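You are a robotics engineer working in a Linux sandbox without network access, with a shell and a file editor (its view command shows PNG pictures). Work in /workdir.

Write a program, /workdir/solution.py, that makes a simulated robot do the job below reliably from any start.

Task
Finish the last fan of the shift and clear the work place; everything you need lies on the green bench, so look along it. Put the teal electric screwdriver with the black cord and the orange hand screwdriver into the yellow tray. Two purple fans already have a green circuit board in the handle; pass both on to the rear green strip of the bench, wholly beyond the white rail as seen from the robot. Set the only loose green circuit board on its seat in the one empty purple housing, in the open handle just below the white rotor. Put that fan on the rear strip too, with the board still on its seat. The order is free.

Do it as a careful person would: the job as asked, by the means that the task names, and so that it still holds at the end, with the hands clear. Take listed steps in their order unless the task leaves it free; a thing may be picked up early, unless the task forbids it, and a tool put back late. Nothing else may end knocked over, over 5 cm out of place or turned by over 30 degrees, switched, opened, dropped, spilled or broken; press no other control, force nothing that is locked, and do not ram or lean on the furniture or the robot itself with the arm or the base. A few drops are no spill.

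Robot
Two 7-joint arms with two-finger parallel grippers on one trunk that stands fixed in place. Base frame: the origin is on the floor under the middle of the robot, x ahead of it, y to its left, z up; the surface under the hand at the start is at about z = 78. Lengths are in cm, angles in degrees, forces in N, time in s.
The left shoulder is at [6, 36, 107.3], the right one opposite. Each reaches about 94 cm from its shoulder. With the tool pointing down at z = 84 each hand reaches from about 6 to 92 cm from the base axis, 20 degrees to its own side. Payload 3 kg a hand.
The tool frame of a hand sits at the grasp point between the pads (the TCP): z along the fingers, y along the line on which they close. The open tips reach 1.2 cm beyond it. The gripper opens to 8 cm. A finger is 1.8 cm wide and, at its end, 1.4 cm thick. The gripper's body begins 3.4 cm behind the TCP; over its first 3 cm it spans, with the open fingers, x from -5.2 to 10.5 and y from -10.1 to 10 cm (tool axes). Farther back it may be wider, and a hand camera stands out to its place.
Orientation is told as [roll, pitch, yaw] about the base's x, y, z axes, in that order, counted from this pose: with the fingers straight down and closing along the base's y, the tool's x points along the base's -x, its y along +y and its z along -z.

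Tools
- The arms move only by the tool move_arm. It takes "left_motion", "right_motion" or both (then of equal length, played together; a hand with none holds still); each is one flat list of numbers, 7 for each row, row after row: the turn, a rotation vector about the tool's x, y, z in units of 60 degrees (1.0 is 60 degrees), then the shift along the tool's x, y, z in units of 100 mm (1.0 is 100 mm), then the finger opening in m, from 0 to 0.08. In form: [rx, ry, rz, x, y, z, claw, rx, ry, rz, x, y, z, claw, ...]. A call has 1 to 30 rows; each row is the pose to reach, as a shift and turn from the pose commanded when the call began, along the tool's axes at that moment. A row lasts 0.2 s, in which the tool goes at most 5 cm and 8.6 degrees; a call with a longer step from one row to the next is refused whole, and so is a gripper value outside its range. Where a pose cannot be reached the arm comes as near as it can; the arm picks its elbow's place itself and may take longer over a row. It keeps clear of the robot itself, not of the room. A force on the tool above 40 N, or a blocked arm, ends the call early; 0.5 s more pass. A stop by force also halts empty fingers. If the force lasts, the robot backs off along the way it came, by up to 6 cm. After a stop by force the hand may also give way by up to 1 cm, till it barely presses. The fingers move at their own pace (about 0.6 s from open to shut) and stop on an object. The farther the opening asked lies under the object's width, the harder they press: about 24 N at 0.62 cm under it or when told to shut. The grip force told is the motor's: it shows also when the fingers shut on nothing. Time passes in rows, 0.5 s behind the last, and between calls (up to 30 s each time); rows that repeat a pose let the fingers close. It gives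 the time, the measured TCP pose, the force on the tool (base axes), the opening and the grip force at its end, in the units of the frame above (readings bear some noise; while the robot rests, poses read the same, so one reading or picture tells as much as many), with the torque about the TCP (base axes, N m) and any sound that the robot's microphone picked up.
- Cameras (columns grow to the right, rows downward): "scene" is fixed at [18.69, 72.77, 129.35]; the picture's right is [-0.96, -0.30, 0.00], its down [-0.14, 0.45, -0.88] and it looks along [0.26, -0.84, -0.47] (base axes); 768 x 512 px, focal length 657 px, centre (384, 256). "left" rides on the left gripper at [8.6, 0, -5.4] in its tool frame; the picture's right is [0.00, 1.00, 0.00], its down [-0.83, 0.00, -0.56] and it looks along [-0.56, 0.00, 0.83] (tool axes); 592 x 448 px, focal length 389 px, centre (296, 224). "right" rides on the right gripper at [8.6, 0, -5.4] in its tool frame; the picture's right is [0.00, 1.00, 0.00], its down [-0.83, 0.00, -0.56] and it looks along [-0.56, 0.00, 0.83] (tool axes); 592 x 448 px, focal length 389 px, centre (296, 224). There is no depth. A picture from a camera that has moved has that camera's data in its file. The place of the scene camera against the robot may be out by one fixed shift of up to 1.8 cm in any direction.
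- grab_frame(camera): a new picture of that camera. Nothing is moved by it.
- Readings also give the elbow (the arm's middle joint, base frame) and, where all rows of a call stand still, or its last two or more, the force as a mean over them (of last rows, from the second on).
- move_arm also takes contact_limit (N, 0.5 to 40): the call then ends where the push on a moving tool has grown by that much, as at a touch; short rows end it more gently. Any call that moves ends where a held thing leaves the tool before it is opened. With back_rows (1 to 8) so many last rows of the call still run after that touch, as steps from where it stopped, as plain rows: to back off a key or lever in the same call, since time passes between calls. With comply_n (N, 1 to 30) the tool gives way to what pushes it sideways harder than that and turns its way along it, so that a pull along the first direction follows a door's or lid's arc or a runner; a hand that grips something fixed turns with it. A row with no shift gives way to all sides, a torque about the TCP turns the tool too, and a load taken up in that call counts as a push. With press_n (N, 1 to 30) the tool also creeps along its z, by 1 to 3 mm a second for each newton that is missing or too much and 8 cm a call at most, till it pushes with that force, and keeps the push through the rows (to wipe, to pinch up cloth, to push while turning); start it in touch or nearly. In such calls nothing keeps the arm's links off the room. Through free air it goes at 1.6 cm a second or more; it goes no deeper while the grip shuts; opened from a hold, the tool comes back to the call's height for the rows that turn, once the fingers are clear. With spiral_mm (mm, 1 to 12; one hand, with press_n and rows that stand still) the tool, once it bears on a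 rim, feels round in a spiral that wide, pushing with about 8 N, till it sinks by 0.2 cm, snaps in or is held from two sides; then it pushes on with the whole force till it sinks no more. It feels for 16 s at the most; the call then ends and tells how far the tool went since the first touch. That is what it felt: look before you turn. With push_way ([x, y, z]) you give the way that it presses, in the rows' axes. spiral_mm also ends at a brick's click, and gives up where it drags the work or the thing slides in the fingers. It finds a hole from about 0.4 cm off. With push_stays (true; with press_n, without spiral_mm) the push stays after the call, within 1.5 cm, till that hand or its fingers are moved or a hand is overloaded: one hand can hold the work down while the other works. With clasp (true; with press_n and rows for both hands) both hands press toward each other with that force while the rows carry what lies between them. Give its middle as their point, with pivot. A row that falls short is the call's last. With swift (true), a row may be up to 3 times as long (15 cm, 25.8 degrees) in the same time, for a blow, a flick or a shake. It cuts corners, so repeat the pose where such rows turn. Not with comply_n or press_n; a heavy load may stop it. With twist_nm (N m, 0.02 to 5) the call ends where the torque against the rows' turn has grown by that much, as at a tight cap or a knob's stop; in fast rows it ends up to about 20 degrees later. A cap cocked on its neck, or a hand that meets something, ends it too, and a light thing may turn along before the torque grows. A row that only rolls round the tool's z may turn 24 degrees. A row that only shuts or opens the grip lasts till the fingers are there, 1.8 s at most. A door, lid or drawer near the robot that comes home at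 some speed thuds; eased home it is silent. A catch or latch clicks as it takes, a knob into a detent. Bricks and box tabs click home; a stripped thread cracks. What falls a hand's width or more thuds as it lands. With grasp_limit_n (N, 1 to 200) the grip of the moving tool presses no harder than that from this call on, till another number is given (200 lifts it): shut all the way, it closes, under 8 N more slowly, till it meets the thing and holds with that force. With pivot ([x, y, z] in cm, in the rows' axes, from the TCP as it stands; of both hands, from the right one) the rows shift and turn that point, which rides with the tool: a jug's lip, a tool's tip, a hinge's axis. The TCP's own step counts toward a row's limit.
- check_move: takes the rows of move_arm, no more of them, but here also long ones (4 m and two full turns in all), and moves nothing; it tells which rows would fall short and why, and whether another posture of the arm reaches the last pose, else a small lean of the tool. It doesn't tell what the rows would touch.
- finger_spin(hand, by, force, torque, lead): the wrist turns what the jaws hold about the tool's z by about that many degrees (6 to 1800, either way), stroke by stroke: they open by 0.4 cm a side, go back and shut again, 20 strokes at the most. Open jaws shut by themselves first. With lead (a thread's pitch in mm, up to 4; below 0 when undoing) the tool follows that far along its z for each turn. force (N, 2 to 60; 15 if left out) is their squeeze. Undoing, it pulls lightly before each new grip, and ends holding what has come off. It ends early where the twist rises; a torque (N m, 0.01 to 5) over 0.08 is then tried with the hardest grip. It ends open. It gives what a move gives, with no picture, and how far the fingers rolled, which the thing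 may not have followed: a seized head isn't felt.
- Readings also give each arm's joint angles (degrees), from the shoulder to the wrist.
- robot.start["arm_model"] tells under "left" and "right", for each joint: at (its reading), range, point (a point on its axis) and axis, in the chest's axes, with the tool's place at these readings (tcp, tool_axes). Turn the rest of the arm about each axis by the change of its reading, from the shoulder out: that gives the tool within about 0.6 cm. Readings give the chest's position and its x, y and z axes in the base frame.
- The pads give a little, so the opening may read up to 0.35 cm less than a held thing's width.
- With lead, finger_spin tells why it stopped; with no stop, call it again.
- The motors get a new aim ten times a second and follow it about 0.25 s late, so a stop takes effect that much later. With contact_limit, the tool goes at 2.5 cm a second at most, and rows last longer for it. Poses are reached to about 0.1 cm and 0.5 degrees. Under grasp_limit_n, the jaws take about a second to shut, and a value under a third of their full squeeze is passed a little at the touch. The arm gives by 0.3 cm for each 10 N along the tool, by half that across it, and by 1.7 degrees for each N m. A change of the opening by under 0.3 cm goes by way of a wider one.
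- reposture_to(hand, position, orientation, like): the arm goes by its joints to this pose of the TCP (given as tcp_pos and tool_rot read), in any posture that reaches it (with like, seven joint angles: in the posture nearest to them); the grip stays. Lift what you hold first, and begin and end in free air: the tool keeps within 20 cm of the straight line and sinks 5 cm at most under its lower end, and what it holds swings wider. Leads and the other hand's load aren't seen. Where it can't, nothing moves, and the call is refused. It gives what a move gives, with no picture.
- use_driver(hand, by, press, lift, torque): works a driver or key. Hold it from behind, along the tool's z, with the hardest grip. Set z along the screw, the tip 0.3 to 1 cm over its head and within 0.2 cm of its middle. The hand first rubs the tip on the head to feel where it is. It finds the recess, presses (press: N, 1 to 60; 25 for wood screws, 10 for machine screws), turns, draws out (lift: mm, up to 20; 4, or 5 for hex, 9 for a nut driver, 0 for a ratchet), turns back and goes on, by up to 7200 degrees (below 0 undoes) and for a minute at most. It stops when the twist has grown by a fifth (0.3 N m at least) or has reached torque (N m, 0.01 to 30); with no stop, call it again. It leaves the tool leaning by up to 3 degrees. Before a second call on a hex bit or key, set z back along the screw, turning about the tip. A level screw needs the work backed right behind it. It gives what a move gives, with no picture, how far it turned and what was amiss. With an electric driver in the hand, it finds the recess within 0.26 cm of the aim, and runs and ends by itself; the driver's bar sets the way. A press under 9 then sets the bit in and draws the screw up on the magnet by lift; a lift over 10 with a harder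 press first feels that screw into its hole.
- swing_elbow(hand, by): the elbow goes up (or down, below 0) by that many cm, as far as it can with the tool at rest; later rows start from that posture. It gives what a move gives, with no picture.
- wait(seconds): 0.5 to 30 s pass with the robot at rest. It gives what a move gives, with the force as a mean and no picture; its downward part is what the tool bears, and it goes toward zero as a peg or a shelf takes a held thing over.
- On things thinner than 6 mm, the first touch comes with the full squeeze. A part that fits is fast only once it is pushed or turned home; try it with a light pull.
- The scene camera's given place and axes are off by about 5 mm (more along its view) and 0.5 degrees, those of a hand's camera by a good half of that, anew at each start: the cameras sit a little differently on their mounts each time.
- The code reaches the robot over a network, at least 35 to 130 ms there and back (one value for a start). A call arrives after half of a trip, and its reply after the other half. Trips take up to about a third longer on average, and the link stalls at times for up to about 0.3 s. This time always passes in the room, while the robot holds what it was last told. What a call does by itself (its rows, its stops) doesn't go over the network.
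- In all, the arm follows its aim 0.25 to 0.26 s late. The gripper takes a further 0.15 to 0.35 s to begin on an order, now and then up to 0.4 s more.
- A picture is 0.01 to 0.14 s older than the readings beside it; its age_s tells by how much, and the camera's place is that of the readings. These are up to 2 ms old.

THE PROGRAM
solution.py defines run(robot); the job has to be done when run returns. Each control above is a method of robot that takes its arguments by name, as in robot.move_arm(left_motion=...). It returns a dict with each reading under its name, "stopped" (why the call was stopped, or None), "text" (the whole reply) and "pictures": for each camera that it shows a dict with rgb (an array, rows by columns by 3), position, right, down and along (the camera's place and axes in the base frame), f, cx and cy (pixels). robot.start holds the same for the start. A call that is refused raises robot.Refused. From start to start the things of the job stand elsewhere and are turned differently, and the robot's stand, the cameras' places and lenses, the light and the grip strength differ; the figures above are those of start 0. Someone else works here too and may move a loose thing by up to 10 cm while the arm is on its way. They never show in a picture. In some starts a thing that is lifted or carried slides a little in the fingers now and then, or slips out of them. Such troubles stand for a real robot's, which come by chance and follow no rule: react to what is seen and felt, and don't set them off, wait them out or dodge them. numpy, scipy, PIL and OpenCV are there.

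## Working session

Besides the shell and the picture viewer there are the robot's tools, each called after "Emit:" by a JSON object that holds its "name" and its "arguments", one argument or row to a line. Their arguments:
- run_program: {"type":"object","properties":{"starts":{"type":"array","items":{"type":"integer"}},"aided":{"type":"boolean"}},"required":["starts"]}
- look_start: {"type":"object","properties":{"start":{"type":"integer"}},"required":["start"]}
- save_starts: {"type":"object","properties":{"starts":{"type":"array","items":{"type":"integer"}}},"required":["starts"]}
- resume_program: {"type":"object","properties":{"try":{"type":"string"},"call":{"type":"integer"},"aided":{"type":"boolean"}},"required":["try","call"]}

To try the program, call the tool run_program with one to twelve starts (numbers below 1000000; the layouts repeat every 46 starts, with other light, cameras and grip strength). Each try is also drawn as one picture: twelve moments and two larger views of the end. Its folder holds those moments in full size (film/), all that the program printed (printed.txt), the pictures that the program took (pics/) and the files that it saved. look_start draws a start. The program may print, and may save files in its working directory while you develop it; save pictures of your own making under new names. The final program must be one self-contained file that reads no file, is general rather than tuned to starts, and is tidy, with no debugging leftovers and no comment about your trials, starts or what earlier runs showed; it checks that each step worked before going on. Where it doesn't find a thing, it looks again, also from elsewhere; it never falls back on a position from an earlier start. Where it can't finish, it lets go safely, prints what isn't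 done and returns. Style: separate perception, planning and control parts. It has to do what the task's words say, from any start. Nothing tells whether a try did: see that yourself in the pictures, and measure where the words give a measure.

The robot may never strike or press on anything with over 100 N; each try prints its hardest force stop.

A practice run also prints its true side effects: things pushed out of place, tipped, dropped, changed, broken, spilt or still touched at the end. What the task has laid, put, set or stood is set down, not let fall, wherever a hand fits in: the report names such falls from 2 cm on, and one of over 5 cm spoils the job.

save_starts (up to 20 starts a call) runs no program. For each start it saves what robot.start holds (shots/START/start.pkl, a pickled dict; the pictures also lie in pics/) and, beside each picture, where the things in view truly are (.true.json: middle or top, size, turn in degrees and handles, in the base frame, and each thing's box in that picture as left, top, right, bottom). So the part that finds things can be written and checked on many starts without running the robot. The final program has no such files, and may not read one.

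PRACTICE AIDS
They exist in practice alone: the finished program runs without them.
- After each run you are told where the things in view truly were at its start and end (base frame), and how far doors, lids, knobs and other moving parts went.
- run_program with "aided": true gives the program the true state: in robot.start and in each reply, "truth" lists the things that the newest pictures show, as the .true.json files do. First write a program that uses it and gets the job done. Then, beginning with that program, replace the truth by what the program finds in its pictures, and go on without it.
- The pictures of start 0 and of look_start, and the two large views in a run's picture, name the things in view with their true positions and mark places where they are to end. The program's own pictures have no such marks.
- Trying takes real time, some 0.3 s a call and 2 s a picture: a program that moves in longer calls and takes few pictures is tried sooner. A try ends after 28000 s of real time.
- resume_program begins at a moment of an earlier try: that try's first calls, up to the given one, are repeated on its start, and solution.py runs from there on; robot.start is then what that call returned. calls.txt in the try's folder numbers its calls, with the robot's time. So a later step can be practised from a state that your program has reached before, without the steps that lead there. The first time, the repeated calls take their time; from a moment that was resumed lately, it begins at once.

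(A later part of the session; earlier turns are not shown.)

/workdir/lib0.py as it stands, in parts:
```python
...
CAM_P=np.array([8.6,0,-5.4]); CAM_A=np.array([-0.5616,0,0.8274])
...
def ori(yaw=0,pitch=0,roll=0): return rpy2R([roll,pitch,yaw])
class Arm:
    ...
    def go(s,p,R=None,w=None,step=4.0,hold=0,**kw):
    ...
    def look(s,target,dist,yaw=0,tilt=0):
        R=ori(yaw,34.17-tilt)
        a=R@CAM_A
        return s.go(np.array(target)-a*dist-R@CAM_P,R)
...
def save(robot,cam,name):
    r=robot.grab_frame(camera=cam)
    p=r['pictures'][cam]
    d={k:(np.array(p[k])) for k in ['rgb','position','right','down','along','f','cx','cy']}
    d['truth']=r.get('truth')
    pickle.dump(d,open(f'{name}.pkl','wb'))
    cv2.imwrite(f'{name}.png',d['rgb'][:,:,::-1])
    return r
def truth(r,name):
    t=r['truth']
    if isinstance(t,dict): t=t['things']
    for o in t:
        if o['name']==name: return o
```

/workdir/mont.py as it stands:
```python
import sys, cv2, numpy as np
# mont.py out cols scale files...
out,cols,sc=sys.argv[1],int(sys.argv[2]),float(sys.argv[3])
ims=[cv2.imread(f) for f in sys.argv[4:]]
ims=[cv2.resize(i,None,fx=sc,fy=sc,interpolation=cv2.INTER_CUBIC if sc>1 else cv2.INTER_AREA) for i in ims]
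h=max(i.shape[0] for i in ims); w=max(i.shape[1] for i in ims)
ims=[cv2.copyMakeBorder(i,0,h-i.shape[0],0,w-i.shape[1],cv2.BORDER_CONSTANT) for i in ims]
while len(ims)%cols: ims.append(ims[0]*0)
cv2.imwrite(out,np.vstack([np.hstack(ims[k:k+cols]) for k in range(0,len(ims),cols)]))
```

View /workdir/runs/002_start0/film.png

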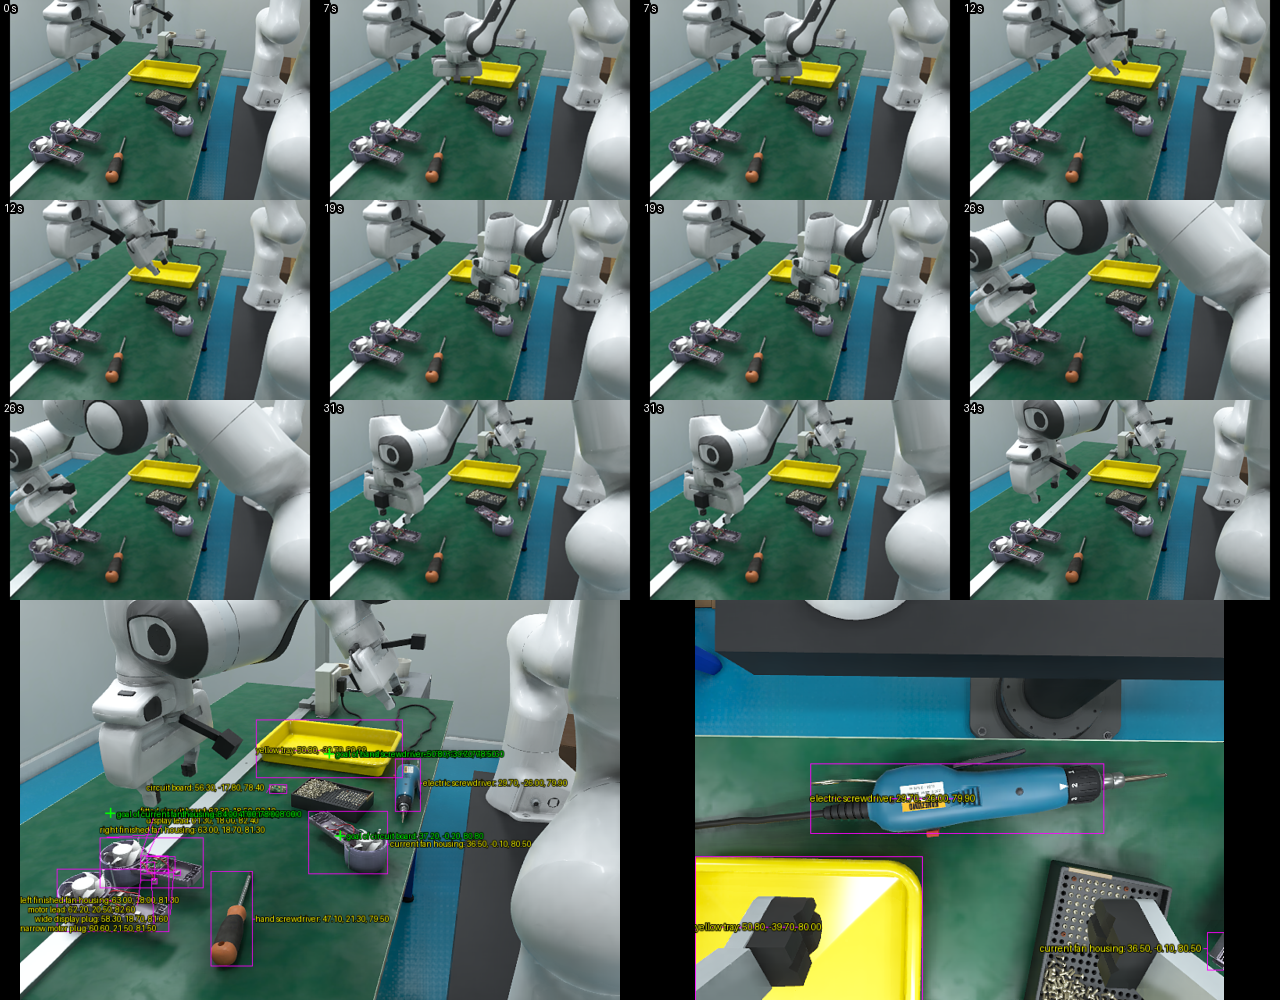

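```bash
cd /workdir; d=runs/002_start0; python3 -c "
import pickle
for n in ['fan_top','fin_t40b']:
    d=pickle.load(open('$d/'+n+'.pkl','rb'))
    print(n,d['position'],d['along'],d['right'])
    for o in d['truth']:
        print('   ',o)
"; grep -h -o '{"name": "[a-z ]*rotor"[^}]*}' shots/*/pics/*.true.json | sort | uniq | head -8
```

```text
fan_top [ 3.713e+01 -3.000e-02  9.476e+01] [ 9.0e-04  5.1e-03 -1.0e+00] [0.5618 0.8273 0.0048]
    {'name': 'electric screwdriver', 'centre': [29.7, -26.0, 79.9], 'size': [5.2, 3.8, 22.6], 'yaw': 7.0, 'tilt': 90, 'foot_top_z': [78.0, 81.8]}
    {'name': 'yellow tray', 'centre': [50.8, -39.7, 80.0], 'size': [22.0, 32.0, 4.0], 'yaw': -91.0, 'tilt': 0, 'foot_top_z': [78.0, 82.0]}
    {'name': 'hand screwdriver', 'centre': [47.1, 21.3, 79.5], 'size': [20.4, 3.4, 3.1], 'yaw': -76.0, 'tilt': 0, 'foot_top_z': [78.0, 81.1], 'handles': [[45.7, 26.8, 79.5]]}
    {'name': 'right finished fan housing', 'centre': [63.0, 18.7, 81.3], 'size': [7.8, 16.7, 5.0], 'yaw': -93.0, 'tilt': 0, 'foot_top_z': [78.8, 83.8]}
    {'name': 'rear bench strip', 'top': [84.0, 1.0, 78.0], 'size': [170.0, 26.0], 'yaw': -90.0}
    {'name': 'left finished fan housing', 'centre': [63.0, 28.0, 81.3], 'size': [7.8, 16.7, 5.0], 'yaw': -96.0, 'tilt': 0, 'foot_top_z': [78.8, 83.8]}
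    {'name': 'circuit board', 'centre': [56.3, -17.8, 78.4], 'size': [3.5, 2.8, 0.9], 'yaw': -155.0, 'tilt': 12, 'foot_top_z': [77.6, 79.3]}
    {'name': 'current fan board seat', 'top': [37.2, -0.2, 80.8], 'size': [3.8, 2.9], 'yaw': 56.0}
    {'name': 'current fan housing', 'centre': [36.5, -0.1, 80.5], 'size': [7.8, 16.7, 5.0], 'yaw': 56.0, 'tilt': 0, 'foot_top_z': [78.0, 83.0]}
    {'name': 'wide display plug', 'centre': [40.8, -2.0, 80.8], 'size': [0.5, 0.8, 0.7], 'yaw': 141.0, 'tilt': 91, 'foot_top_z': [80.5, 81.0]}
    {'name': 'display lead', 'centre': [38.4, -0.2, 81.6], 'corners': [[40.6, -1.8, 80.8], [36.0, 1.3, 81.7], [36.0, 1.3, 81.7], [40.6, -1.8, 80.8]], 'top_z': 82.1}
    {'name': 'narrow motor plug', 'centre': [39.8, -3.6, 80.8], 'size': [0.5, 0.6, 0.7], 'yaw': 172.0, 'tilt': 90, 'foot_top_z': [80.5, 81.0]}
    {'name': 'motor lead', 'centre': [37.0, -2.1, 81.6], 'corners': [[39.6, -3.4, 80.8], [35.1, 0.0, 81.7], [35.1, 0.0, 81.7], [39.6, -3.4, 80.8]], 'top_z': 82.1}
    {'name': 'current fan rotor', 'centre': [32.5, 2.6, 82.0], 'moves': 'turns', 'axis': [0.0, 0.0, 1.0], 'pivot': [32.5, 2.6, 82.0], 'now': -0.0, 'shut_open': [0.0, 360.0]}
    {'name': 'screw tray', 'centre': [43.2, -14.9, 79.5], 'size': [8.8, 14.5, 3.0], 'yaw': -100.0, 'tilt': 0, 'foot_top_z': [78.0, 81.0]}
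    {'name': 'screwdriver bit', 'centre': [28.6, -13.2, 79.9], 'moves': 'turns', 'axis': [0.12, -0.99, 0.0], 'pivot': [28.5, -12.2, 79.9], 'now': -0.0, 'shut_open': [0.0, 360.0]}
fin_t40b [60.65  9.59 92.96] [ 0.1144  0.6321 -0.7663] [-0.9852  0.1713 -0.0057]
    {'name': 'electric screwdriver', 'centre': [29.7, -26.0, 79.9], 'size': [5.2, 3.8, 22.6], 'yaw': 7.0, 'tilt': 90, 'foot_top_z': [78.0, 81.8]}
    {'name': 'yellow tray', 'centre': [50.8, -39.7, 80.0], 'size': [22.0, 32.0, 4.0], 'yaw': -91.0, 'tilt': 0, 'foot_top_z': [78.0, 82.0]}
    {'name': 'hand screwdriver', 'centre': [47.1, 21.3, 79.5], 'size': [20.4, 3.4, 3.1], 'yaw': -76.0, 'tilt': 0, 'foot_top_z': [78.0, 81.1], 'handles': [[45.7, 26.8, 79.5]]}
    {'name': 'right finished fan housing', 'centre': [63.0, 18.7, 81.3], 'size': [7.8, 16.7, 5.0], 'yaw': -93.0, 'tilt': 0, 'foot_top_z': [78.8, 83.8]}
    {'name': 'rear bench strip', 'top': [84.0, 1.0, 78.0], 'size': [170.0, 26.0], 'yaw': -90.0}
    {'name': 'left finished fan housing', 'centre': [63.0, 28.0, 81.3], 'size': [7.8, 16.7, 5.0], 'yaw': -96.0, 'tilt': 0, 'foot_top_z': [78.8, 83.8]}
    {'name': 'circuit board', 'centre': [56.3, -17.8, 78.4], 'size': [3.5, 2.8, 0.9], 'yaw': -155.0, 'tilt': 12, 'foot_top_z': [77.6, 79.3]}
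    {'name': 'current fan board seat', 'top': [37.2, -0.2, 80.8], 'size': [3.8, 2.9], 'yaw': 56.0}
    {'name': 'current fan housing', 'centre': [36.5, -0.1, 80.5], 'size': [7.8, 16.7, 5.0], 'yaw': 56.0, 'tilt': 0, 'foot_top_z': [78.0, 83.0]}
    {'name': 'motor lead', 'centre': [62.2, 20.5, 82.6], 'corners': [[64.2, 19.4, 82.5], [60.5, 21.5, 82.0], [60.5, 21.5, 82.0], [64.2, 19.4, 82.5]], 'top_z': 83.0}
    {'name': 'display lead', 'centre': [61.3, 18.0, 82.4], 'corners': [[64.1, 17.8, 82.5], [58.6, 18.7, 81.6], [58.6, 18.7, 81.6], [64.1, 17.8, 82.5]], 'top_z': 82.9}
    {'name': 'fitted circuit board', 'centre': [62.3, 18.5, 82.1], 'size': [3.5, 2.8, 0.9], 'yaw': -93.0, 'tilt': 0, 'foot_top_z': [81.6, 82.5]}
    {'name': 'handle-side screw', 'centre': [61.3, 18.3, 81.8], 'size': [0.4, 0.4, 0.8], 'yaw': -63.0, 'tilt': 0, 'foot_top_z': [81.4, 82.2]}
    {'name': 'rotor-side screw', 'centre': [63.3, 18.9, 81.8], 'size': [0.4, 0.4, 0.8], 'yaw': -93.0, 'tilt': 0, 'foot_top_z': [81.4, 82.2]}
    {'name': 'narrow motor plug', 'centre': [60.6, 21.5, 81.5], 'size': [0.5, 0.6, 0.7], 'yaw': -93.0, 'tilt': 5, 'foot_top_z': [81.1, 81.8]}
    {'name': 'wide display plug', 'centre': [58.3, 18.7, 81.6], 'size': [0.5, 0.8, 0.7], 'yaw': 57.0, 'tilt': 90, 'foot_top_z': [81.3, 81.8]}
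{"name": "current fan rotor", "centre": [37.6, 15.1, 82.0], "moves": "turns", "axis": [0.0, 0.0, 1.0], "pivot": [37.6, 15.1, 82.0], "now": 0.0, "shut_open": [0.0, 360.0], "box": [406, 254, 433, 271]}
{"name": "current fan rotor", "centre": [37.6, 15.1, 82.0], "moves": "turns", "axis": [0.0, 0.0, 1.0], "pivot": [37.6, 15.1, 82.0], "now": 0.0, "shut_open": [0.0, 360.0]}
{"name": "current fan rotor", "centre": [44.8, 11.3, 82.0], "moves": "turns", "axis": [0.0, 0.0, 1.0], "pivot": [44.8, 11.3, 82.0], "now": -0.0, "shut_open": [0.0, 360.0], "box": [467, 267, 504, 289]}
{"name": "current fan rotor", "centre": [44.8, 11.3, 82.0], "moves": "turns", "axis": [0.0, 0.0, 1.0], "pivot": [44.8, 11.3, 82.0], "now": -0.0, "shut_open": [0.0, 360.0], "box": [5, 76, 79, 146]}
{"name": "current fan rotor", "centre": [44.8, 11.3, 82.0], "moves": "turns", "axis": [0.0, 0.0, 1.0], "pivot": [44.8, 11.3, 82.0], "now": -0.0, "shut_open": [0.0, 360.0]}
{"name": "current fan rotor", "centre": [50.9, 16.2, 82.0], "moves": "turns", "axis": [0.0, 0.0, 1.0], "pivot": [50.9, 16.2, 82.0], "now": 0.0, "shut_open": [0.0, 360.0], "box": [127, 114, 195, 175]}
{"name": "current fan rotor", "centre": [50.9, 16.2, 82.0], "moves": "turns", "axis": [0.0, 0.0, 1.0], "pivot": [50.9, 16.2, 82.0], "now": 0.0, "shut_open": [0.0, 360.0], "box": [462, 293, 505, 318]}
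{"name": "current fan rotor", "centre": [50.9, 16.2, 82.0], "moves": "turns", "axis": [0.0, 0.0, 1.0], "pivot": [50.9, 16.2, 82.0], "now": 0.0, "shut_open": [0.0, 360.0]}
```

```bash
cd /workdir; cat > body.py <<'E'
def run(robot):
    L=Arm(robot,'left'); Rr=Arm(robot,'right')
    L.go([45,40,110],ori(0))
    b=np.array(truth(robot.start,'circuit board')['centre'])
    s=np.array(truth(robot.start,'current fan board seat')['top'])
    e=np.array(truth(robot.start,'electric screwdriver')['centre'])
    k=0
    for yaw,tilt,d in [(0,0,14),(60,30,13),(-25,34,12),(-115,34,12),(-115,0,14),(-205,34,12)]:
        Rr.look(b,d,yaw,tilt); save(robot,'right',f'b{k}'); k+=1
    Rr.look(b+[0,0,10],14,-120,34)
    Rr.look(s+[0,0,10],14,-34,34)
    k=0
    for yaw,tilt,d in [(56,50,13),(56,20,13),(-34,0,14),(-34,45,13),(-124,20,13),(-124,50,13),(-214,45,13),(-214,20,14),(-124,20,22)]:
        Rr.look(s,d,yaw,tilt); save(robot,'right',f'f{k}'); k+=1
    Rr.look(s+[0,0,10],14,-34,34)
    k=0
    for yaw,tilt,d in [(0,40,22),(-83,20,24),(-173,40,22),(-173,0,24)]:
        Rr.look(e,d,yaw,tilt); save(robot,'right',f'e{k}'); k+=1
    Rr.go([45,-20,105],ori(-90))
    Rr.go([52,-5,105],ori(0),0.02)
    # finger views with the left camera
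    tip=np.array([52,-5,104.5])
    R=ori(-90,-25)
    L.go(tip-(R@CAM_A)*20-R@CAM_P+[0,8,0],R)
    L.go(tip-(R@CAM_A)*20-R@CAM_P,R,0.08)
    save(robot,'left','g0'); save(robot,'right','g0r')
    L.go(tip-(R@CAM_A)*20-R@CAM_P+[0,8,0],R)
    Rr.go([52,-5,105],ori(-90),0.02)
    L.go(tip-(R@CAM_A)*20-R@CAM_P,R,0.08)
    save(robot,'left','g1')
    Rr.go([52,-5,105],ori(-90),0.0,hold=4)
    save(robot,'left','g2'); save(robot,'right','g2r')
E
cat lib0.py body.py > solution.py
```

```text
(no output)
```

Emit:
{"name": "run_program", "arguments": {
  "starts": [0],
  "aided": true
}}

```text
start 0: the program ran to its end; ended at 71 s after 55 calls; force stops 0; side effects: none; picture: runs/003_start0/film.png
truly, at the start (base frame, cm): electric screwdriver middle [29.7, -26.0, 79.9], turned 7.0 degrees; yellow tray middle [50.8, -39.7, 80.0], turned -91.0 degrees; hand screwdriver middle [47.1, 21.3, 79.5], turned -76.0 degrees; right finished fan housing middle [63.0, 18.7, 81.3], turned -93.0 degrees; rear bench strip top [84.0, 1.0, 78.0], turned -90.0 degrees; left finished fan housing middle [63.0, 28.0, 81.3], turned -96.0 degrees; circuit board middle [56.3, -17.8, 78.4], turned -155.0 degrees; current fan board seat top [37.2, -0.2, 80.8], turned 56.0 degrees; current fan housing middle [36.5, -0.1, 80.5], turned 56.0 degrees; display lead middle [61.3, 18.0, 82.4]; motor lead middle [62.2, 20.5, 82.6]; wide display plug middle [58.3, 18.7, 81.6], turned 57.0 degrees; fitted circuit board middle [62.3, 18.5, 82.1], turned -93.0 degrees; narrow motor plug middle [60.6, 21.5, 81.5], turned -93.0 degrees; display lead middle [62.0, 26.2, 82.6]; wide display plug middle [60.3, 25.6, 81.5], turned -96.0 degrees
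truly, at the end (base frame, cm): electric screwdriver middle [29.7, -26.0, 79.9], turned 7.0 degrees; yellow tray middle [50.8, -39.7, 80.0], turned -91.0 degrees; hand screwdriver middle [47.1, 21.3, 79.5], turned -76.0 degrees; right finished fan housing middle [63.0, 18.7, 81.3], turned -93.0 degrees; rear bench strip top [84.0, 1.0, 78.0], turned -90.0 degrees; left finished fan housing middle [63.0, 28.0, 81.3], turned -96.0 degrees; circuit board middle [56.3, -17.8, 78.4], turned -155.0 degrees; current fan board seat top [37.2, -0.2, 80.8], turned 56.0 degrees; current fan housing middle [36.5, -0.1, 80.5], turned 56.0 degrees; wide display plug middle [40.8, -2.0, 80.8], turned 141.0 degrees; narrow motor plug middle [39.8, -3.6, 80.8], turned 172.0 degrees; display lead middle [38.4, -0.2, 81.6]; motor lead middle [37.0, -2.1, 81.6]; screw tray middle [43.2, -14.9, 79.5], turned -100.0 degrees; current fan rotor middle [32.5, 2.6, 82.0], turned to -0.0 degrees (shut 0.0, open 360.0); display lead middle [61.3, 18.0, 82.4]
truly, parts that move: torque ring turns from 0 (shut) to 180 (open) degrees: 45 at the start, 45 to 45 on the way, 45 at the end; screwdriver bit turns from 0 (shut) to 360 (open) degrees: -0 at the start, -0 to -0 on the way, -0 at the end; start lever turns from 0 (shut) to 8 (open) degrees: -0 at the start, -0 to -0 on the way, -0 at the end; current fan rotor turns from 0 (shut) to 360 (open) degrees: -0 at the start, -0 to -0 on the way, -0 at the end; direction switch slides from 0 (shut) to 14 (open) mm: 0 at the start, 0 to 0 on the way, 0 at the end
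right go [37.48  0.22 94.13] -> [36.37 -1.29 87.73] [0.2, 9.8, -123.3] F [-0.4, -0.1, 0.1] w 7.99 0.1 q [139.9, 67.2, -86.6, 143.7, 87.7, 64.7, 118.7] stop None t 41.4 real 1.0
right go [37.83 -0.62 96.98] -> [37.63 -0.62 97.04] [0.3, 0.2, -34.0] F [-0.6, 0.3, 0.9] w 7.99 0.2 q [138.5, 57.3, -98.0, 134.8, 61.2, 72.6, 39.8] stop None t 44.6 real 2.9
right go [ 24.66 -26.    92.26] -> [ 27.46 -20.5   93.3 ] [0.3, -4.5, -7.1] F [-0.4, 0.5, 1.2] w 7.99 0.0 q [163.8, 87.3, -107.6, 173.8, 72.8, 84.7, -3.2] stop None t 46.6 real 2.4
right go [ 29.55 -24.82  95.11] -> [ 29.6  -24.76  95.16] [-0.2, 14.2, -83.2] F [0.8, -0.3, -0.2] w 7.99 0.0 q [141.4, 83.9, -117.8, 172.7, 72.6, 96.4, 51.3] stop None t 49.8 real 2.1
right go [ 34.7  -25.39  92.26] -> [ 33.6  -25.37  92.82] [-2.7, -1.9, -153.5] F [0.4, 1.1, 0.4] w 7.99 0.0 q [129.5, 98.8, -103.6, 163.9, 79.0, 105.5, 119.0] stop None t 52.8 real 2.5
right go [ 25.65 -26.5   94.6 ] -> [ 33.58 -25.43  92.88] [-2.8, -1.9, -153.4] F [-0.3, -0.2, -0.9] w 7.99 0.1 q [129.4, 98.7, -103.7, 163.9, 78.9, 105.5, 118.8] stop None t 53.8 real 0.7
right go [ 45 -20 105] -> [ 44.93 -20.08 105.13] [0.2, 0.0, -89.8] F [0.6, -0.4, -0.1] w 7.99 0.0 q [118.1, 71.2, -114.6, 138.1, 59.5, 91.2, 65.4] stop None t 56.4 real 2.5
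right go [ 52  -5 105] -> [ 51.95  -4.99 105.05] [-0.2, 0.0, -0.1] F [-0.1, 0.0, -0.2] w 1.93 0.1 q [111.8, 54.5, -97.5, 114.4, 54.4, 81.8, -2.2] stop None t 59.4 real 2.6
left go [ 52.    10.1  113.49] -> [ 52.16  10.29 113.47] [0.2, -24.7, -90.1] F [0.0, 0.0, 1.4] w 8.0 0.2 q [36.8, -11.1, -13.2, 125.3, 23.9, 57.4, -78.0] stop None t 62.7 real 2.4
left go [ 52.     2.1  113.49] -> [ 52.02   6.17 113.45] [0.1, -24.7, -89.8] F [0.0, 0.3, 0.3] w 8.0 0.0 q [38.4, -8.3, -10.7, 122.8, 24.6, 55.8, -74.4] stop None t 63.7 real 1.6
left go [ 52.    10.1  113.49] -> [ 52.09  10.01 113.25] [-0.3, -25.4, -90.2] F [0.3, 0.3, -0.7] w 8.0 0.1 q [36.5, -10.9, -12.9, 125.4, 25.0, 57.5, -78.8] stop None t 64.9 real 0.9
right go [ 52  -5 105] -> [ 52.05  -4.97 104.9 ] [0.2, 0.0, -90.0] F [0.5, 0.2, 0.3] w 1.93 0.1 q [108.9, 67.8, -102.3, 113.5, 64.9, 91.6, 82.6] stop None t 67.9 real 2.6
left go [ 52.     2.1  113.49] -> [ 52.14   6.46 113.55] [-0.3, -25.1, -90.1] F [0.9, 0.4, -0.1] w 8.0 0.1 q [37.9, -8.2, -10.7, 122.4, 25.2, 56.6, -75.4] stop None t 68.8 real 1.8
right go [ 52  -5 105] -> [ 52.04  -5.   104.9 ] [0.1, 0.1, -90.2] F [-0.9, 0.0, -1.0] w 0.0 18.5 q [108.9, 67.8, -102.3, 113.5, 64.9, 91.6, 82.8] stop None t 70.6 real 1.7
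```

```bash
cd /workdir; d=runs/003_start0; cut -c1-200 $d/printed.txt | head -20; python3 mont.py v/a.png 3 1 $d/f[0-8].png;  python3 mont.py v/b.png 3 1 $d/e[0-2].png $d/g*.png
```

```text
left go [ 45  40 110] -> [ 44.94  40.04 109.96] [-0.2, -0.1, -0.1] F [0.0, 0.5, -0.3] w 8.0 0.1 q [3.1, -29.3, -8.1, 143.2, -4.1, 65.8, -2.4] stop None t 1.9 real 1.9
right go [ 60.38 -17.8   83.1 ] -> [ 60.47 -17.52  83.19] [0.2, 34.2, 0.2] F [-0.1, 0.4, -0.4] w 7.99 0.0 q [11.6, 42.6, 5.1, 90.1, 5.8, 80.4, 13.6] stop None t 3.7 real 1.8
right go [ 57.14 -16.34  83.65] -> [ 57.02 -16.52  83.63] [-0.3, 4.3, 60.0] F [0.0, -0.5, 0.0] w 7.99 0.0 q [9.4, 23.4, 11.7, 125.3, -13.2, 35.6, -28.8] stop None t 6.3 real 2.4
right go [ 58.   -18.59  82.92] -> [ 58.01 -18.72  82.87] [0.0, 0.4, -25.3] F [-0.2, 0.0, -0.7] w 7.99 0.1 q [20.2, 23.4, -1.8, 127.3, 2.0, 29.6, 42.1] stop None t 9.5 real 3.4
right go [ 55.51 -19.5   82.92] -> [ 55.54 -19.54  82.91] [0.0, 0.5, -114.9] F [0.3, 0.0, 0.1] w 7.99 0.0 q [45.2, 22.4, -24.9, 132.5, 20.6, 28.2, 118.5] stop None t 12.8 real 3.2
right go [ 54.57 -21.5   83.1 ] -> [ 54.52 -21.35  83.14] [0.1, 34.1, -114.8] F [0.3, -0.1, 0.4] w 7.99 0.1 q [12.4, 17.9, 3.6, 137.2, 87.0, 24.1, 48.8] stop None t 14.7 real 1.9
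right go [ 54.6  -17.01  82.92] -> [ 54.66 -19.08  83.02] [-7.3, 16.3, -163.8] F [-0.1, -0.2, 1.0] w 7.99 0.1 q [88.3, 42.9, -64.2, 135.3, 90.1, 38.4, 118.5] stop None t 17.6 real 3.0
right go [ 55.92 -18.45  94.58] -> [ 55.78 -18.53  94.67] [0.0, 0.0, -119.9] F [-1.1, 1.2, -0.8] w 7.99 0.0 q [97.6, 38.5, -82.4, 127.2, 47.2, 57.4, 107.0] stop None t 19.8 real 2.2
right go [37.83 -0.62 96.98] -> [38.01 -0.61 96.75] [0.0, 0.1, -34.1] F [0.6, -0.6, 0.2] w 7.99 0.1 q [144.2, 26.5, -97.3, 137.7, 34.6, 51.4, 56.9] stop None t 22.8 real 3.9
right go [37.08 -0.38 86.31] -> [37.02 -0.28 86.46] [0.1, -16.0, 56.0] F [0.1, -0.9, 0.0] w 7.99 0.0 q [92.0, 11.2, -35.5, 149.0, 46.9, 8.4, -43.7] stop None t 26.1 real 3.5
right go [38.64  1.93 85.68] -> [38.7   1.84 85.56] [0.1, 14.5, 56.1] F [-0.2, 0.1, 0.3] w 7.99 0.0 q [96.6, 27.3, -47.2, 125.6, 23.3, 52.7, -23.0] stop None t 27.9 real 1.7
right go [40.59 -2.48 85.5 ] -> [40.45 -2.39 85.54] [0.4, 34.2, -33.8] F [0.0, 0.1, -0.5] w 7.99 0.0 q [84.6, 27.6, -51.0, 128.8, 59.7, 67.1, 26.6] stop None t 31.3 real 3.0
right go [37.42 -0.35 86.3 ] -> [37.54 -0.42 86.29] [0.0, -10.8, -34.0] F [-0.6, -0.4, -0.2] w 7.99 0.0 q [125.7, 32.3, -69.2, 140.9, 37.3, 32.9, 61.0] stop None t 33.5 real 2.5
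right go [35.76 -2.33 85.68] -> [35.69 -2.27 85.81] [0.0, 13.9, -124.1] F [0.6, 0.9, -0.3] w 7.99 0.0 q [131.3, 29.9, -72.4, 148.0, 76.6, 26.9, 117.6] stop None t 36.9 real 3.6
right go [ 3.732e+01 -2.000e-02  8.631e+01] -> [35.91 -1.81 85.86] [0.0, 8.7, -123.8] F [-0.1, 0.9, -0.1] w 7.99 0.2 q [139.4, 69.2, -84.2, 144.0, 90.1, 65.7, 118.5] stop None t 38.3 real 1.4
right go [ 3.698e+01 -5.000e-02  8.630e+01] -> [35.93 -1.84 85.84] [-0.1, 8.7, -123.8] F [-0.3, -0.8, -0.7] w 7.99 0.0 q [139.3, 69.1, -84.2, 144.0, 90.1, 65.6, 118.5] stop None t 39.3 real 0.8
right go [35.35  1.05 86.61] -> [35.93 -1.84 85.84] [0.0, 8.7, -123.8] F [0.1, 0.4, 0.0] w 7.99 0.0 q [139.3, 69.1, -84.2, 144.0, 90.1, 65.6, 118.5] stop None t 40.4 real 1.1
right go [37.48  0.22 94.13] -> [36.37 -1.29 87.73] [0.2, 9.8, -123.3] F [-0.4, -0.1, 0.1] w 7.99 0.1 q [139.9, 67.2, -86.6, 143.7, 87.7, 64.7, 118.7] stop None t 41.4 real 1.0
right go [37.83 -0.62 96.98] -> [37.63 -0.62 97.04] [0.3, 0.2, -34.0] F [-0.6, 0.3, 0.9] w 7.99 0.2 q [138.5, 57.3, -98.0, 134.8, 61.2, 72.6, 39.8] stop None t 44.6 real 2.9
right go [ 24.66 -26.    92.26] -> [ 27.46 -20.5   93.3 ] [0.3, -4.5, -7.1] F [-0.4, 0.5, 1.2] w 7.99 0.0 q [163.8, 87.3, -107.6, 173.8, 72.8, 84.7, -3.2] stop None t 46.6 real 2.4
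```

View /workdir/v/a.png

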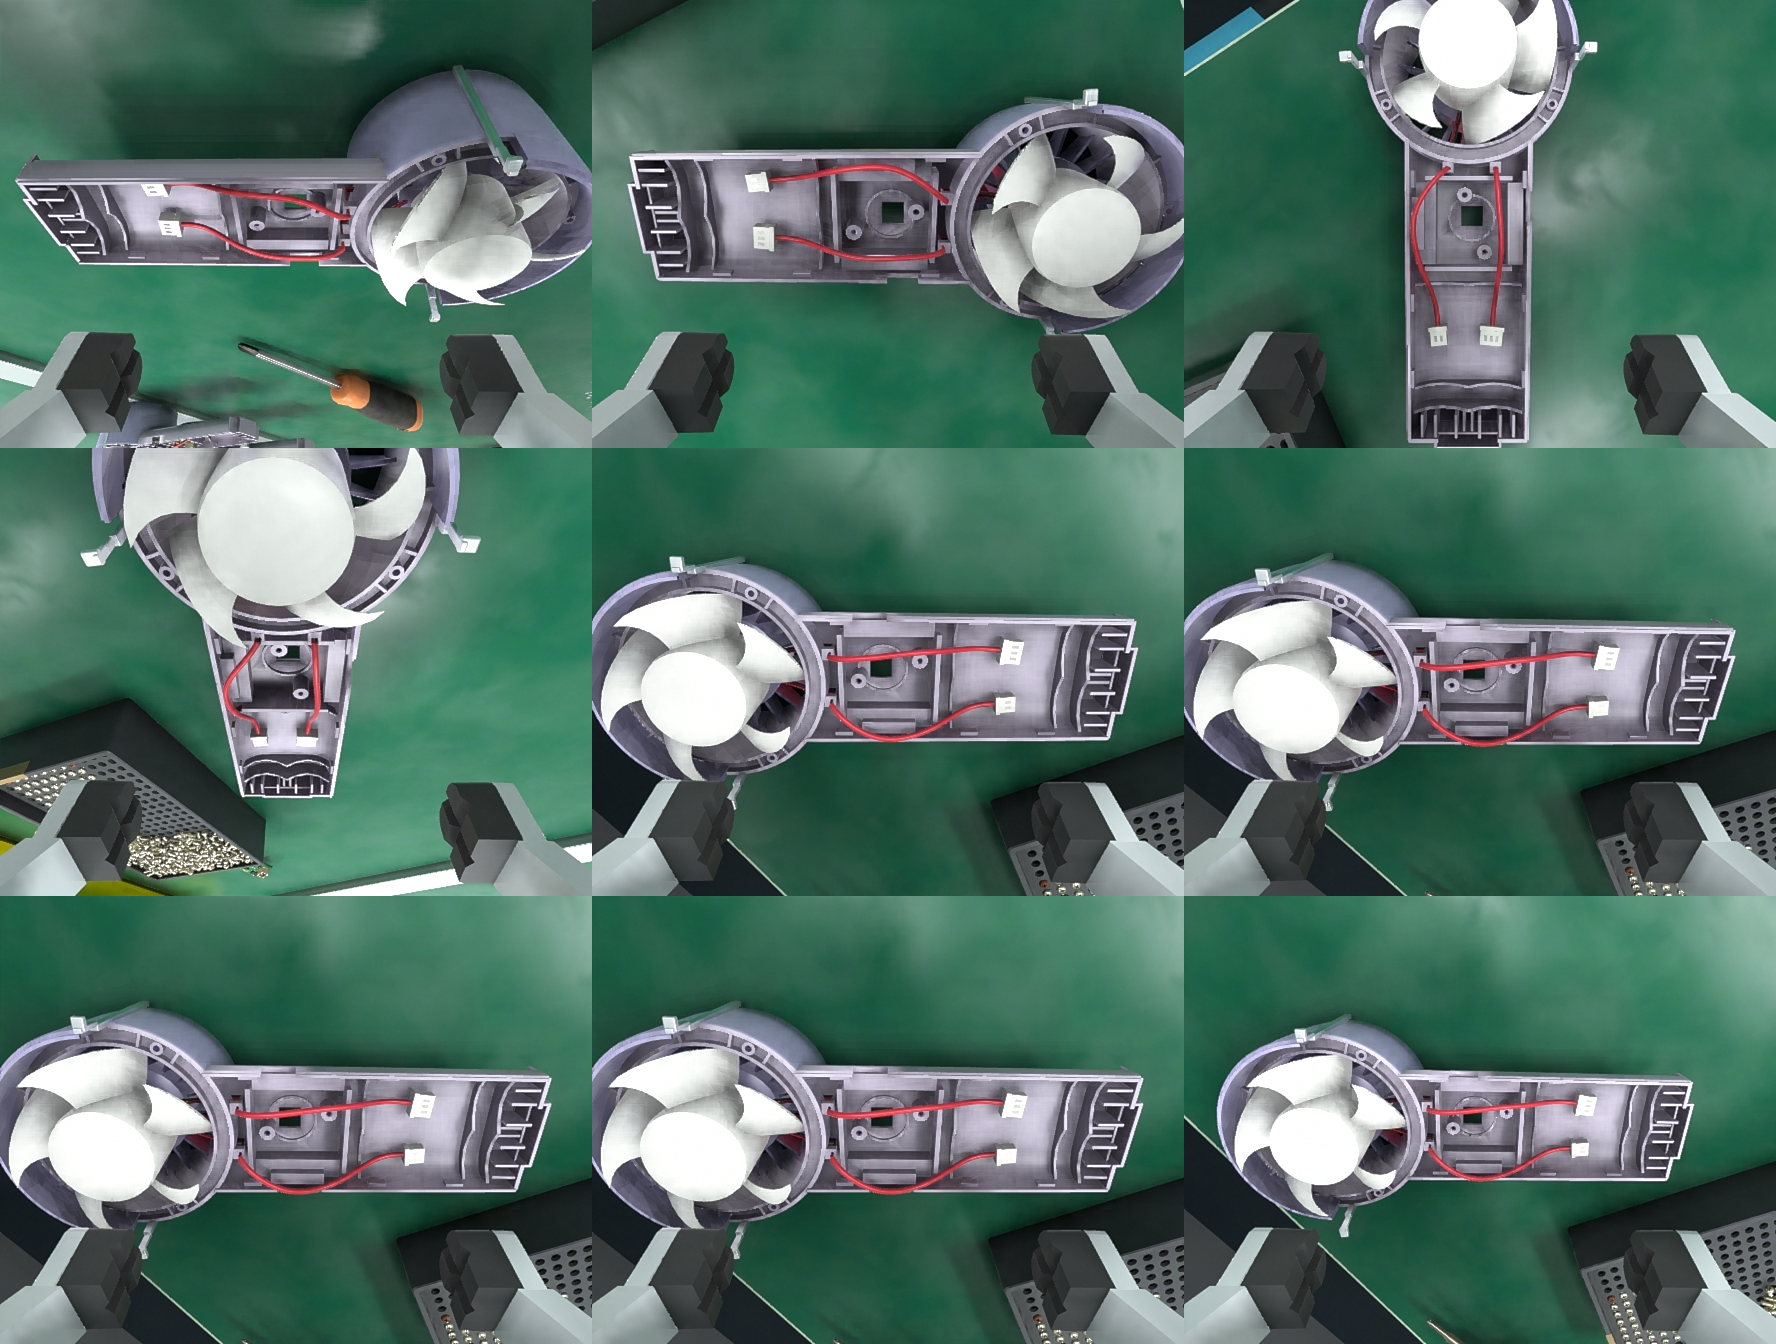

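View /workdir/v/b.png

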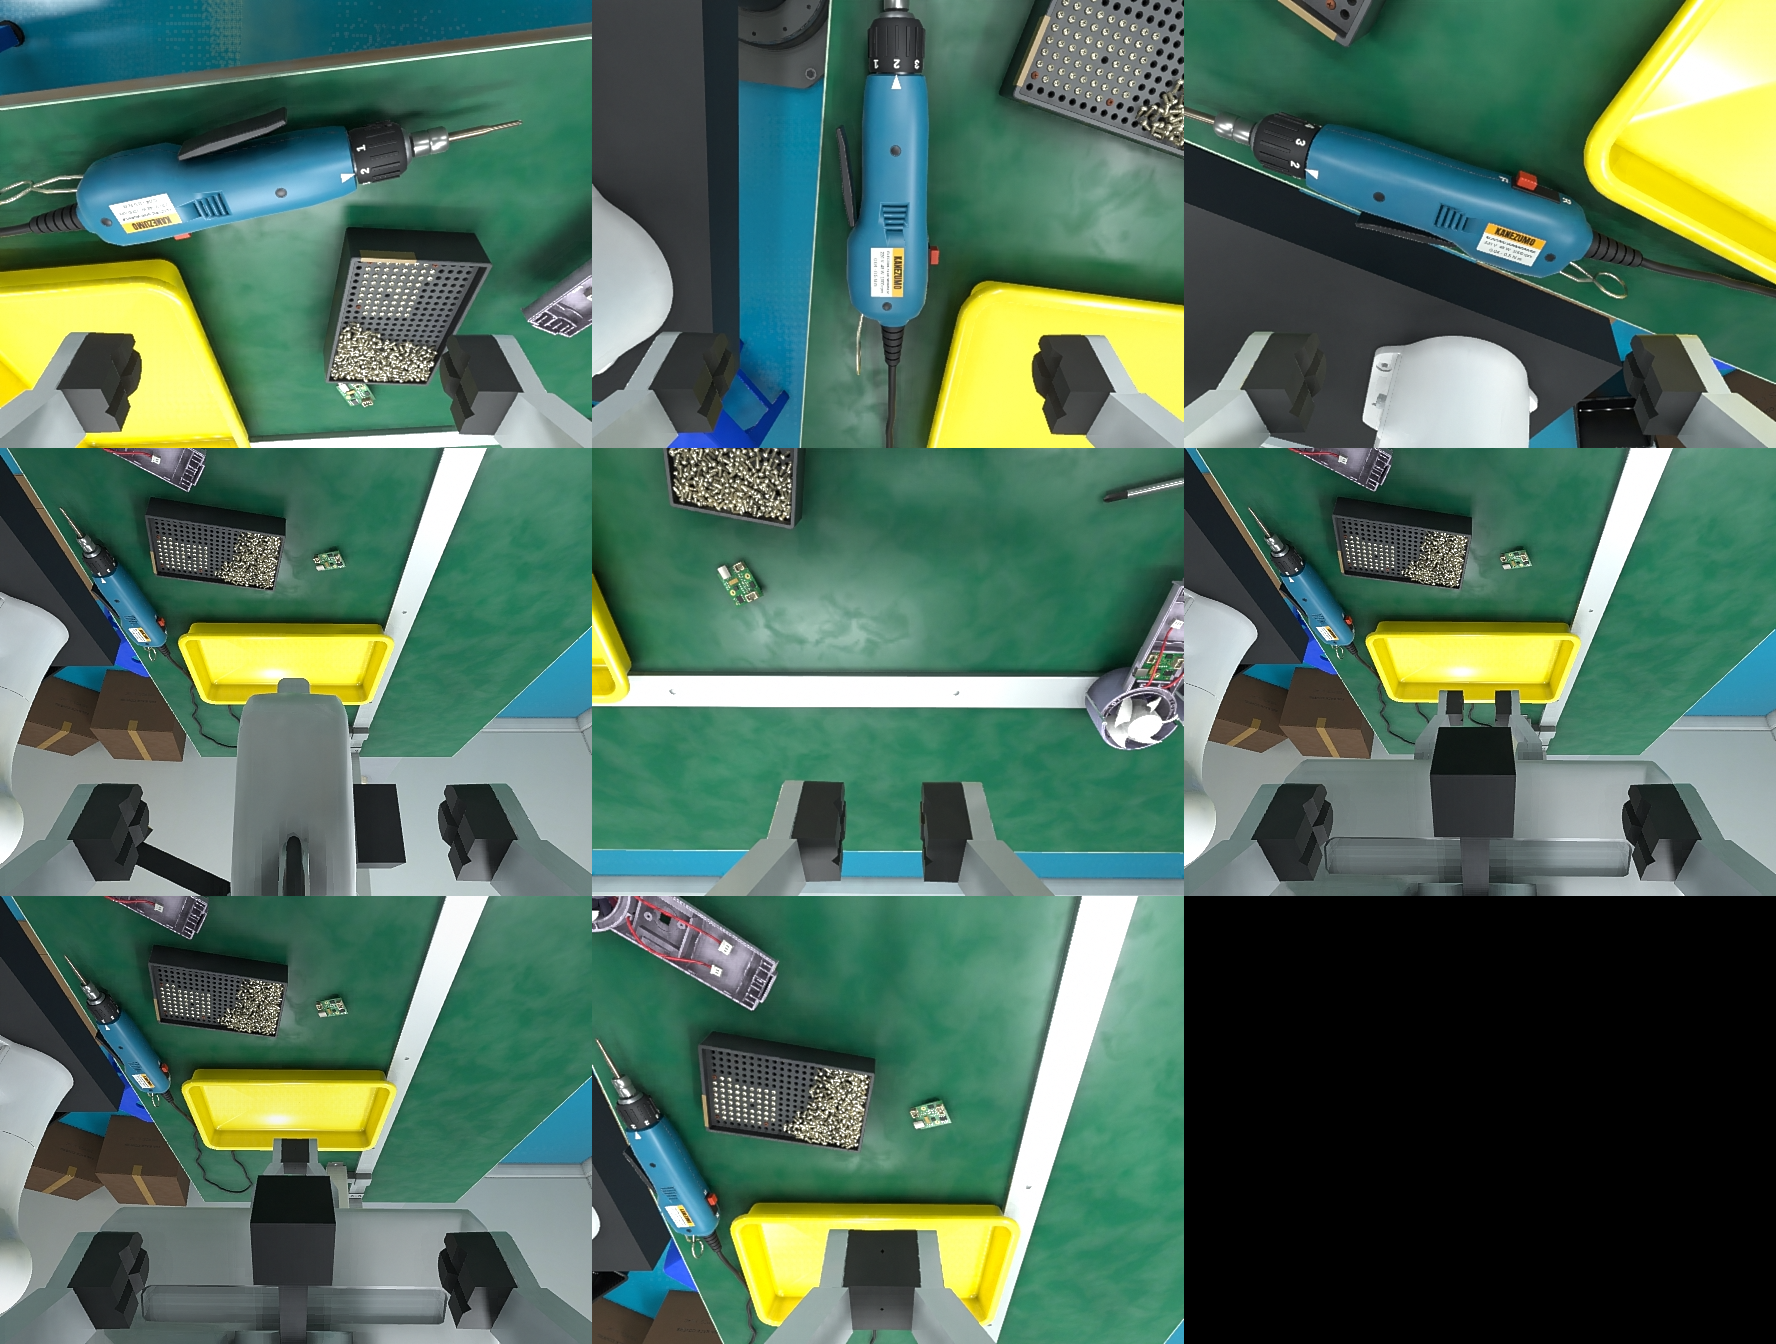

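```bash
cd /workdir; cat > geo.py <<'E'
import pickle, numpy as np, cv2
from scipy.spatial.transform import Rotation as Rot
from scipy.optimize import least_squares
def load(f):
    d=pickle.load(open(f,'rb'))
    A=np.array([d['right'],d['down'],d['along']],float).T
    u,_,vt=np.linalg.svd(A); d['A']=u@vt; d['c']=np.array(d['position'],float); d['f']=float(d['f'])
    return d
def cal(d,x):
    return d['c']+d['A']@x[:3], d['A']@Rot.from_rotvec(x[3:6]).as_matrix()
def proj(d,P,x=np.zeros(6)):
    c,A=cal(d,x); q=(np.asarray(P)-c)@A
    return np.stack([d['f']*q[...,0]/q[...,2]+float(d['cx'])-.5,d['f']*q[...,1]/q[...,2]+float(d['cy'])-.5],-1)
def ray(d,uv,x=np.zeros(6)):
    c,A=cal(d,x); v=A@np.array([(uv[0]+.5-d['cx'])/d['f'],(uv[1]+.5-d['cy'])/d['f'],1]); return c,v/np.linalg.norm(v)
def tri(rs):
    M=np.zeros((3,3)); b=np.zeros(3)
    for c,v in rs:
        Q=np.eye(3)-np.outer(v,v); M+=Q; b+=Q@c
    return np.linalg.solve(M,b)
def rect(d,o,ex,ey,x0,x1,y0,y1,res,x=np.zeros(6),grid=0.5):
    xs=np.arange(x0,x1,res)+res/2; ys=np.arange(y1,y0,-res)-res/2
    X,Y=np.meshgrid(xs,ys); P=o+X[...,None]*ex+Y[...,None]*ey
    uv=proj(d,P,x).astype(np.float32)
    im=cv2.remap(np.ascontiguousarray(d['rgb'][:,:,::-1]),uv[...,0],uv[...,1],cv2.INTER_CUBIC)
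    if grid:
        ov=im.copy()
        for g in np.arange(np.ceil(x0/grid)*grid,x1,grid):
            u=int(round((g-x0)/res-.5)); cv2.line(ov,(u,0),(u,im.shape[0]),(0,255,255),1); cv2.putText(im,'%g'%g,(u+2,12),0,.4,(0,255,255),1)
        for g in np.arange(np.ceil(y0/grid)*grid,y1,grid):
            v=int(round((y1-g)/res-.5)); cv2.line(ov,(0,v),(im.shape[1],v),(0,255,255),1); cv2.putText(im,'%g'%g,(2,v-2),0,.4,(0,255,255),1)
        im=cv2.addWeighted(im,.75,ov,.25,0)
    return im
def handeye(ds,verbose=True):
    sift=cv2.SIFT_create(contrastThreshold=0.02)
    F=[]
    for d in ds:
        g=cv2.resize(cv2.cvtColor(d['rgb'],cv2.COLOR_RGB2GRAY),None,fx=2,fy=2,interpolation=cv2.INTER_CUBIC)
        m=np.ones_like(g); m[650:,:300]=0; m[650:,860:]=0
        k,de=sift.detectAndCompute(g,m); F.append((np.array([p.pt for p in k])/2-0.25-0.125,de))
    bf=cv2.BFMatcher(); M=[]
    for i in range(len(ds)):
        for j in range(i):
            if np.linalg.norm(ds[i]['c']-ds[j]['c'])<1.5 and np.trace(ds[i]['A'].T@ds[j]['A'])>2.9: continue
            mm=[a for a,b in bf.knnMatch(F[i][1],F[j][1],k=2) if a.distance<0.7*b.distance]
            if len(mm)>5: M.append((i,j,F[i][0][[a.queryIdx for a in mm]],F[j][0][[a.trainIdx for a in mm]]))
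    def dirs(d,uv,A): 
        v=np.c_[(uv[:,0]+.5-d['cx'])/d['f'],(uv[:,1]+.5-d['cy'])/d['f'],np.ones(len(uv))]@A.T
        return v/np.linalg.norm(v,axis=1,keepdims=True)
    def res(x):
        out=[]
        for i,j,a,b in M:
            ci,Ai=cal(ds[i],x); cj,Aj=cal(ds[j],x)
            if np.linalg.norm(ds[i]['c']-ds[j]['c'])<2.5: continue
            u,v=dirs(ds[i],a,Ai),dirs(ds[j],b,Aj); t=(ci-cj); t/=np.linalg.norm(t)
            n1=np.cross(t,u); n2=np.cross(t,v)
            out.append(389*np.sum(n1*v,1)/np.sqrt((n1**2).sum(1)+(n2**2).sum(1)))
        return np.concatenate(out)
    x=np.zeros(6)
    for s in [5,1.5,.4]:
        r=least_squares(res,x,loss='cauchy',f_scale=s,x_scale=[.1,.1,.1,.005,.005,.005]); x=r.x
    e=res(x)
    if verbose: print('n',len(e),'med',np.median(abs(e)),'before',np.median(abs(res(np.zeros(6)))),'x',x[:3].round(3),np.degrees(x[3:]).round(3))
    return x
E
cat > t1.py <<'E'
from geo import *
d='runs/003_start0/'
fs=[load(d+f'f{k}.pkl') for k in [0,1,2,3,4,5,8]]; bs=[load(d+f'b{k}.pkl') for k in range(6)]; es=[load(d+f'e{k}.pkl') for k in range(3)]
handeye(fs); handeye(bs); handeye(es); x=handeye(fs+bs+es); np.save('cal0r.npy',x)
E
python3 t1.py
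```

```text
n 721 med 26.549681267021242 before 29.234280557980618 x [-0.612  0.563 -0.479] [  1.543   3.321 -10.301]
n 542 med 0.431016043326962 before 5.036938531564693 x [-0.044  0.252  0.286] [ 0.371  0.672 -0.78 ]
n 145 med 4.21028374108508 before 5.05626413658602 x [-0.789  1.271 -1.319] [ 1.243  2.792 -4.147]
n 3061 med 50.39386690743753 before 51.52541125897716 x [0.024 0.434 0.386] [ 1.152  0.363 -1.216]
```

```bash
cd /workdir; python3 - <<'E'
s=open('geo.py').read()
s=s.replace("""            if len(mm)>5: M.append((i,j,F[i][0][[a.queryIdx for a in mm]],F[j][0][[a.trainIdx for a in mm]]))""",
"""            keep=[]
            for a in mm:
                ra,rb=ray(ds[i],F[i][0][a.queryIdx]),ray(ds[j],F[j][0][a.trainIdx])
                if ra[1]@rb[1]>0.9995: continue
                P=tri([ra,rb]); gap=np.linalg.norm(np.cross(P-ra[0],ra[1]))
                if gap<0.5 and 76<P[2]<85: keep.append(a)
            mm=keep
            if len(mm)>3: M.append((i,j,F[i][0][[a.queryIdx for a in mm]],F[j][0][[a.trainIdx for a in mm]]))""")
s=s.replace("/2-0.25-0.125","/2-0.25-0.125")
open('geo.py','w').write(s)
E
python3 t1.py
```

```text
n 247 med 1.7041979873650466 before 3.6224286520483604 x [0.162 0.126 0.256] [-0.01  -0.254 -0.37 ]
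n 423 med 0.27039149151229286 before 3.629528987795697 x [-0.035  0.53   0.236] [ 1.525  0.623 -0.783]
n 81 med 0.29308078804842974 before 2.536403488694908 x [ -8.012   9.992 -12.546] [  5.468  22.877 -33.505]
n 758 med 0.5141778296095786 before 3.42104002402313 x [0.072 0.121 0.347] [-0.152  0.143 -0.998]
```

```bash
cd /workdir; cat > t2.py <<'E'
from geo import *
d='runs/003_start0/'
for k,(a,b) in enumerate([('f6','f7'),('f4','f5')]):
    A,B=load(d+a+'.pkl'),load(d+b+'.pkl'); print(A['c'],B['c'])
th=np.radians(56); ex=np.array([np.cos(th),np.sin(th),0]); ey=np.array([-np.sin(th),np.cos(th),0])
x=np.load('cal0r.npy')
ims=[]
for k in [0,1,2,3,4,5,6,8]:
    ims.append(rect(load(d+f'f{k}.pkl'),np.array([36.5,-0.1,80.8]),ex,ey,-2.6,2.6,-3,2,0.012,np.zeros(6),grid=1))
cv2.imwrite('v/a.png',np.vstack([np.hstack(ims[:4]),np.hstack(ims[4:])]))
E
python3 t2.py; cat runs/003_start0/pics/00[3-9]*.json
```

```text
[40.29  4.44 92.48] [40.29  4.43 92.48]
[39.64  3.46 93.14] [40.27  4.46 92.49]
{"position": [56.41, -17.74, 92.41], "right": [-0.0021, 1.0, 0.0017], "down": [1.0, 0.0021, -0.0018], "along": [-0.0018, 0.0017, -1.0], "f": 389.3, "cx": 296.0, "cy": 224.0, "age_s": 0.053}{"position": [52.93, -23.72, 89.69], "right": [-0.8657, 0.5006, -0.0043], "down": [0.4325, 0.7523, 0.497], "along": [0.2521, 0.4284, -0.8678], "f": 389.3, "cx": 296.0, "cy": 224.0, "age_s": 0.052}{"position": [50.29, -15.19, 88.34], "right": [0.4244, 0.9055, -0.0001], "down": [0.7523, -0.3526, 0.5566], "along": [0.504, -0.2362, -0.8308], "f": 389.3, "cx": 296.0, "cy": 224.0, "age_s": 0.049}
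```

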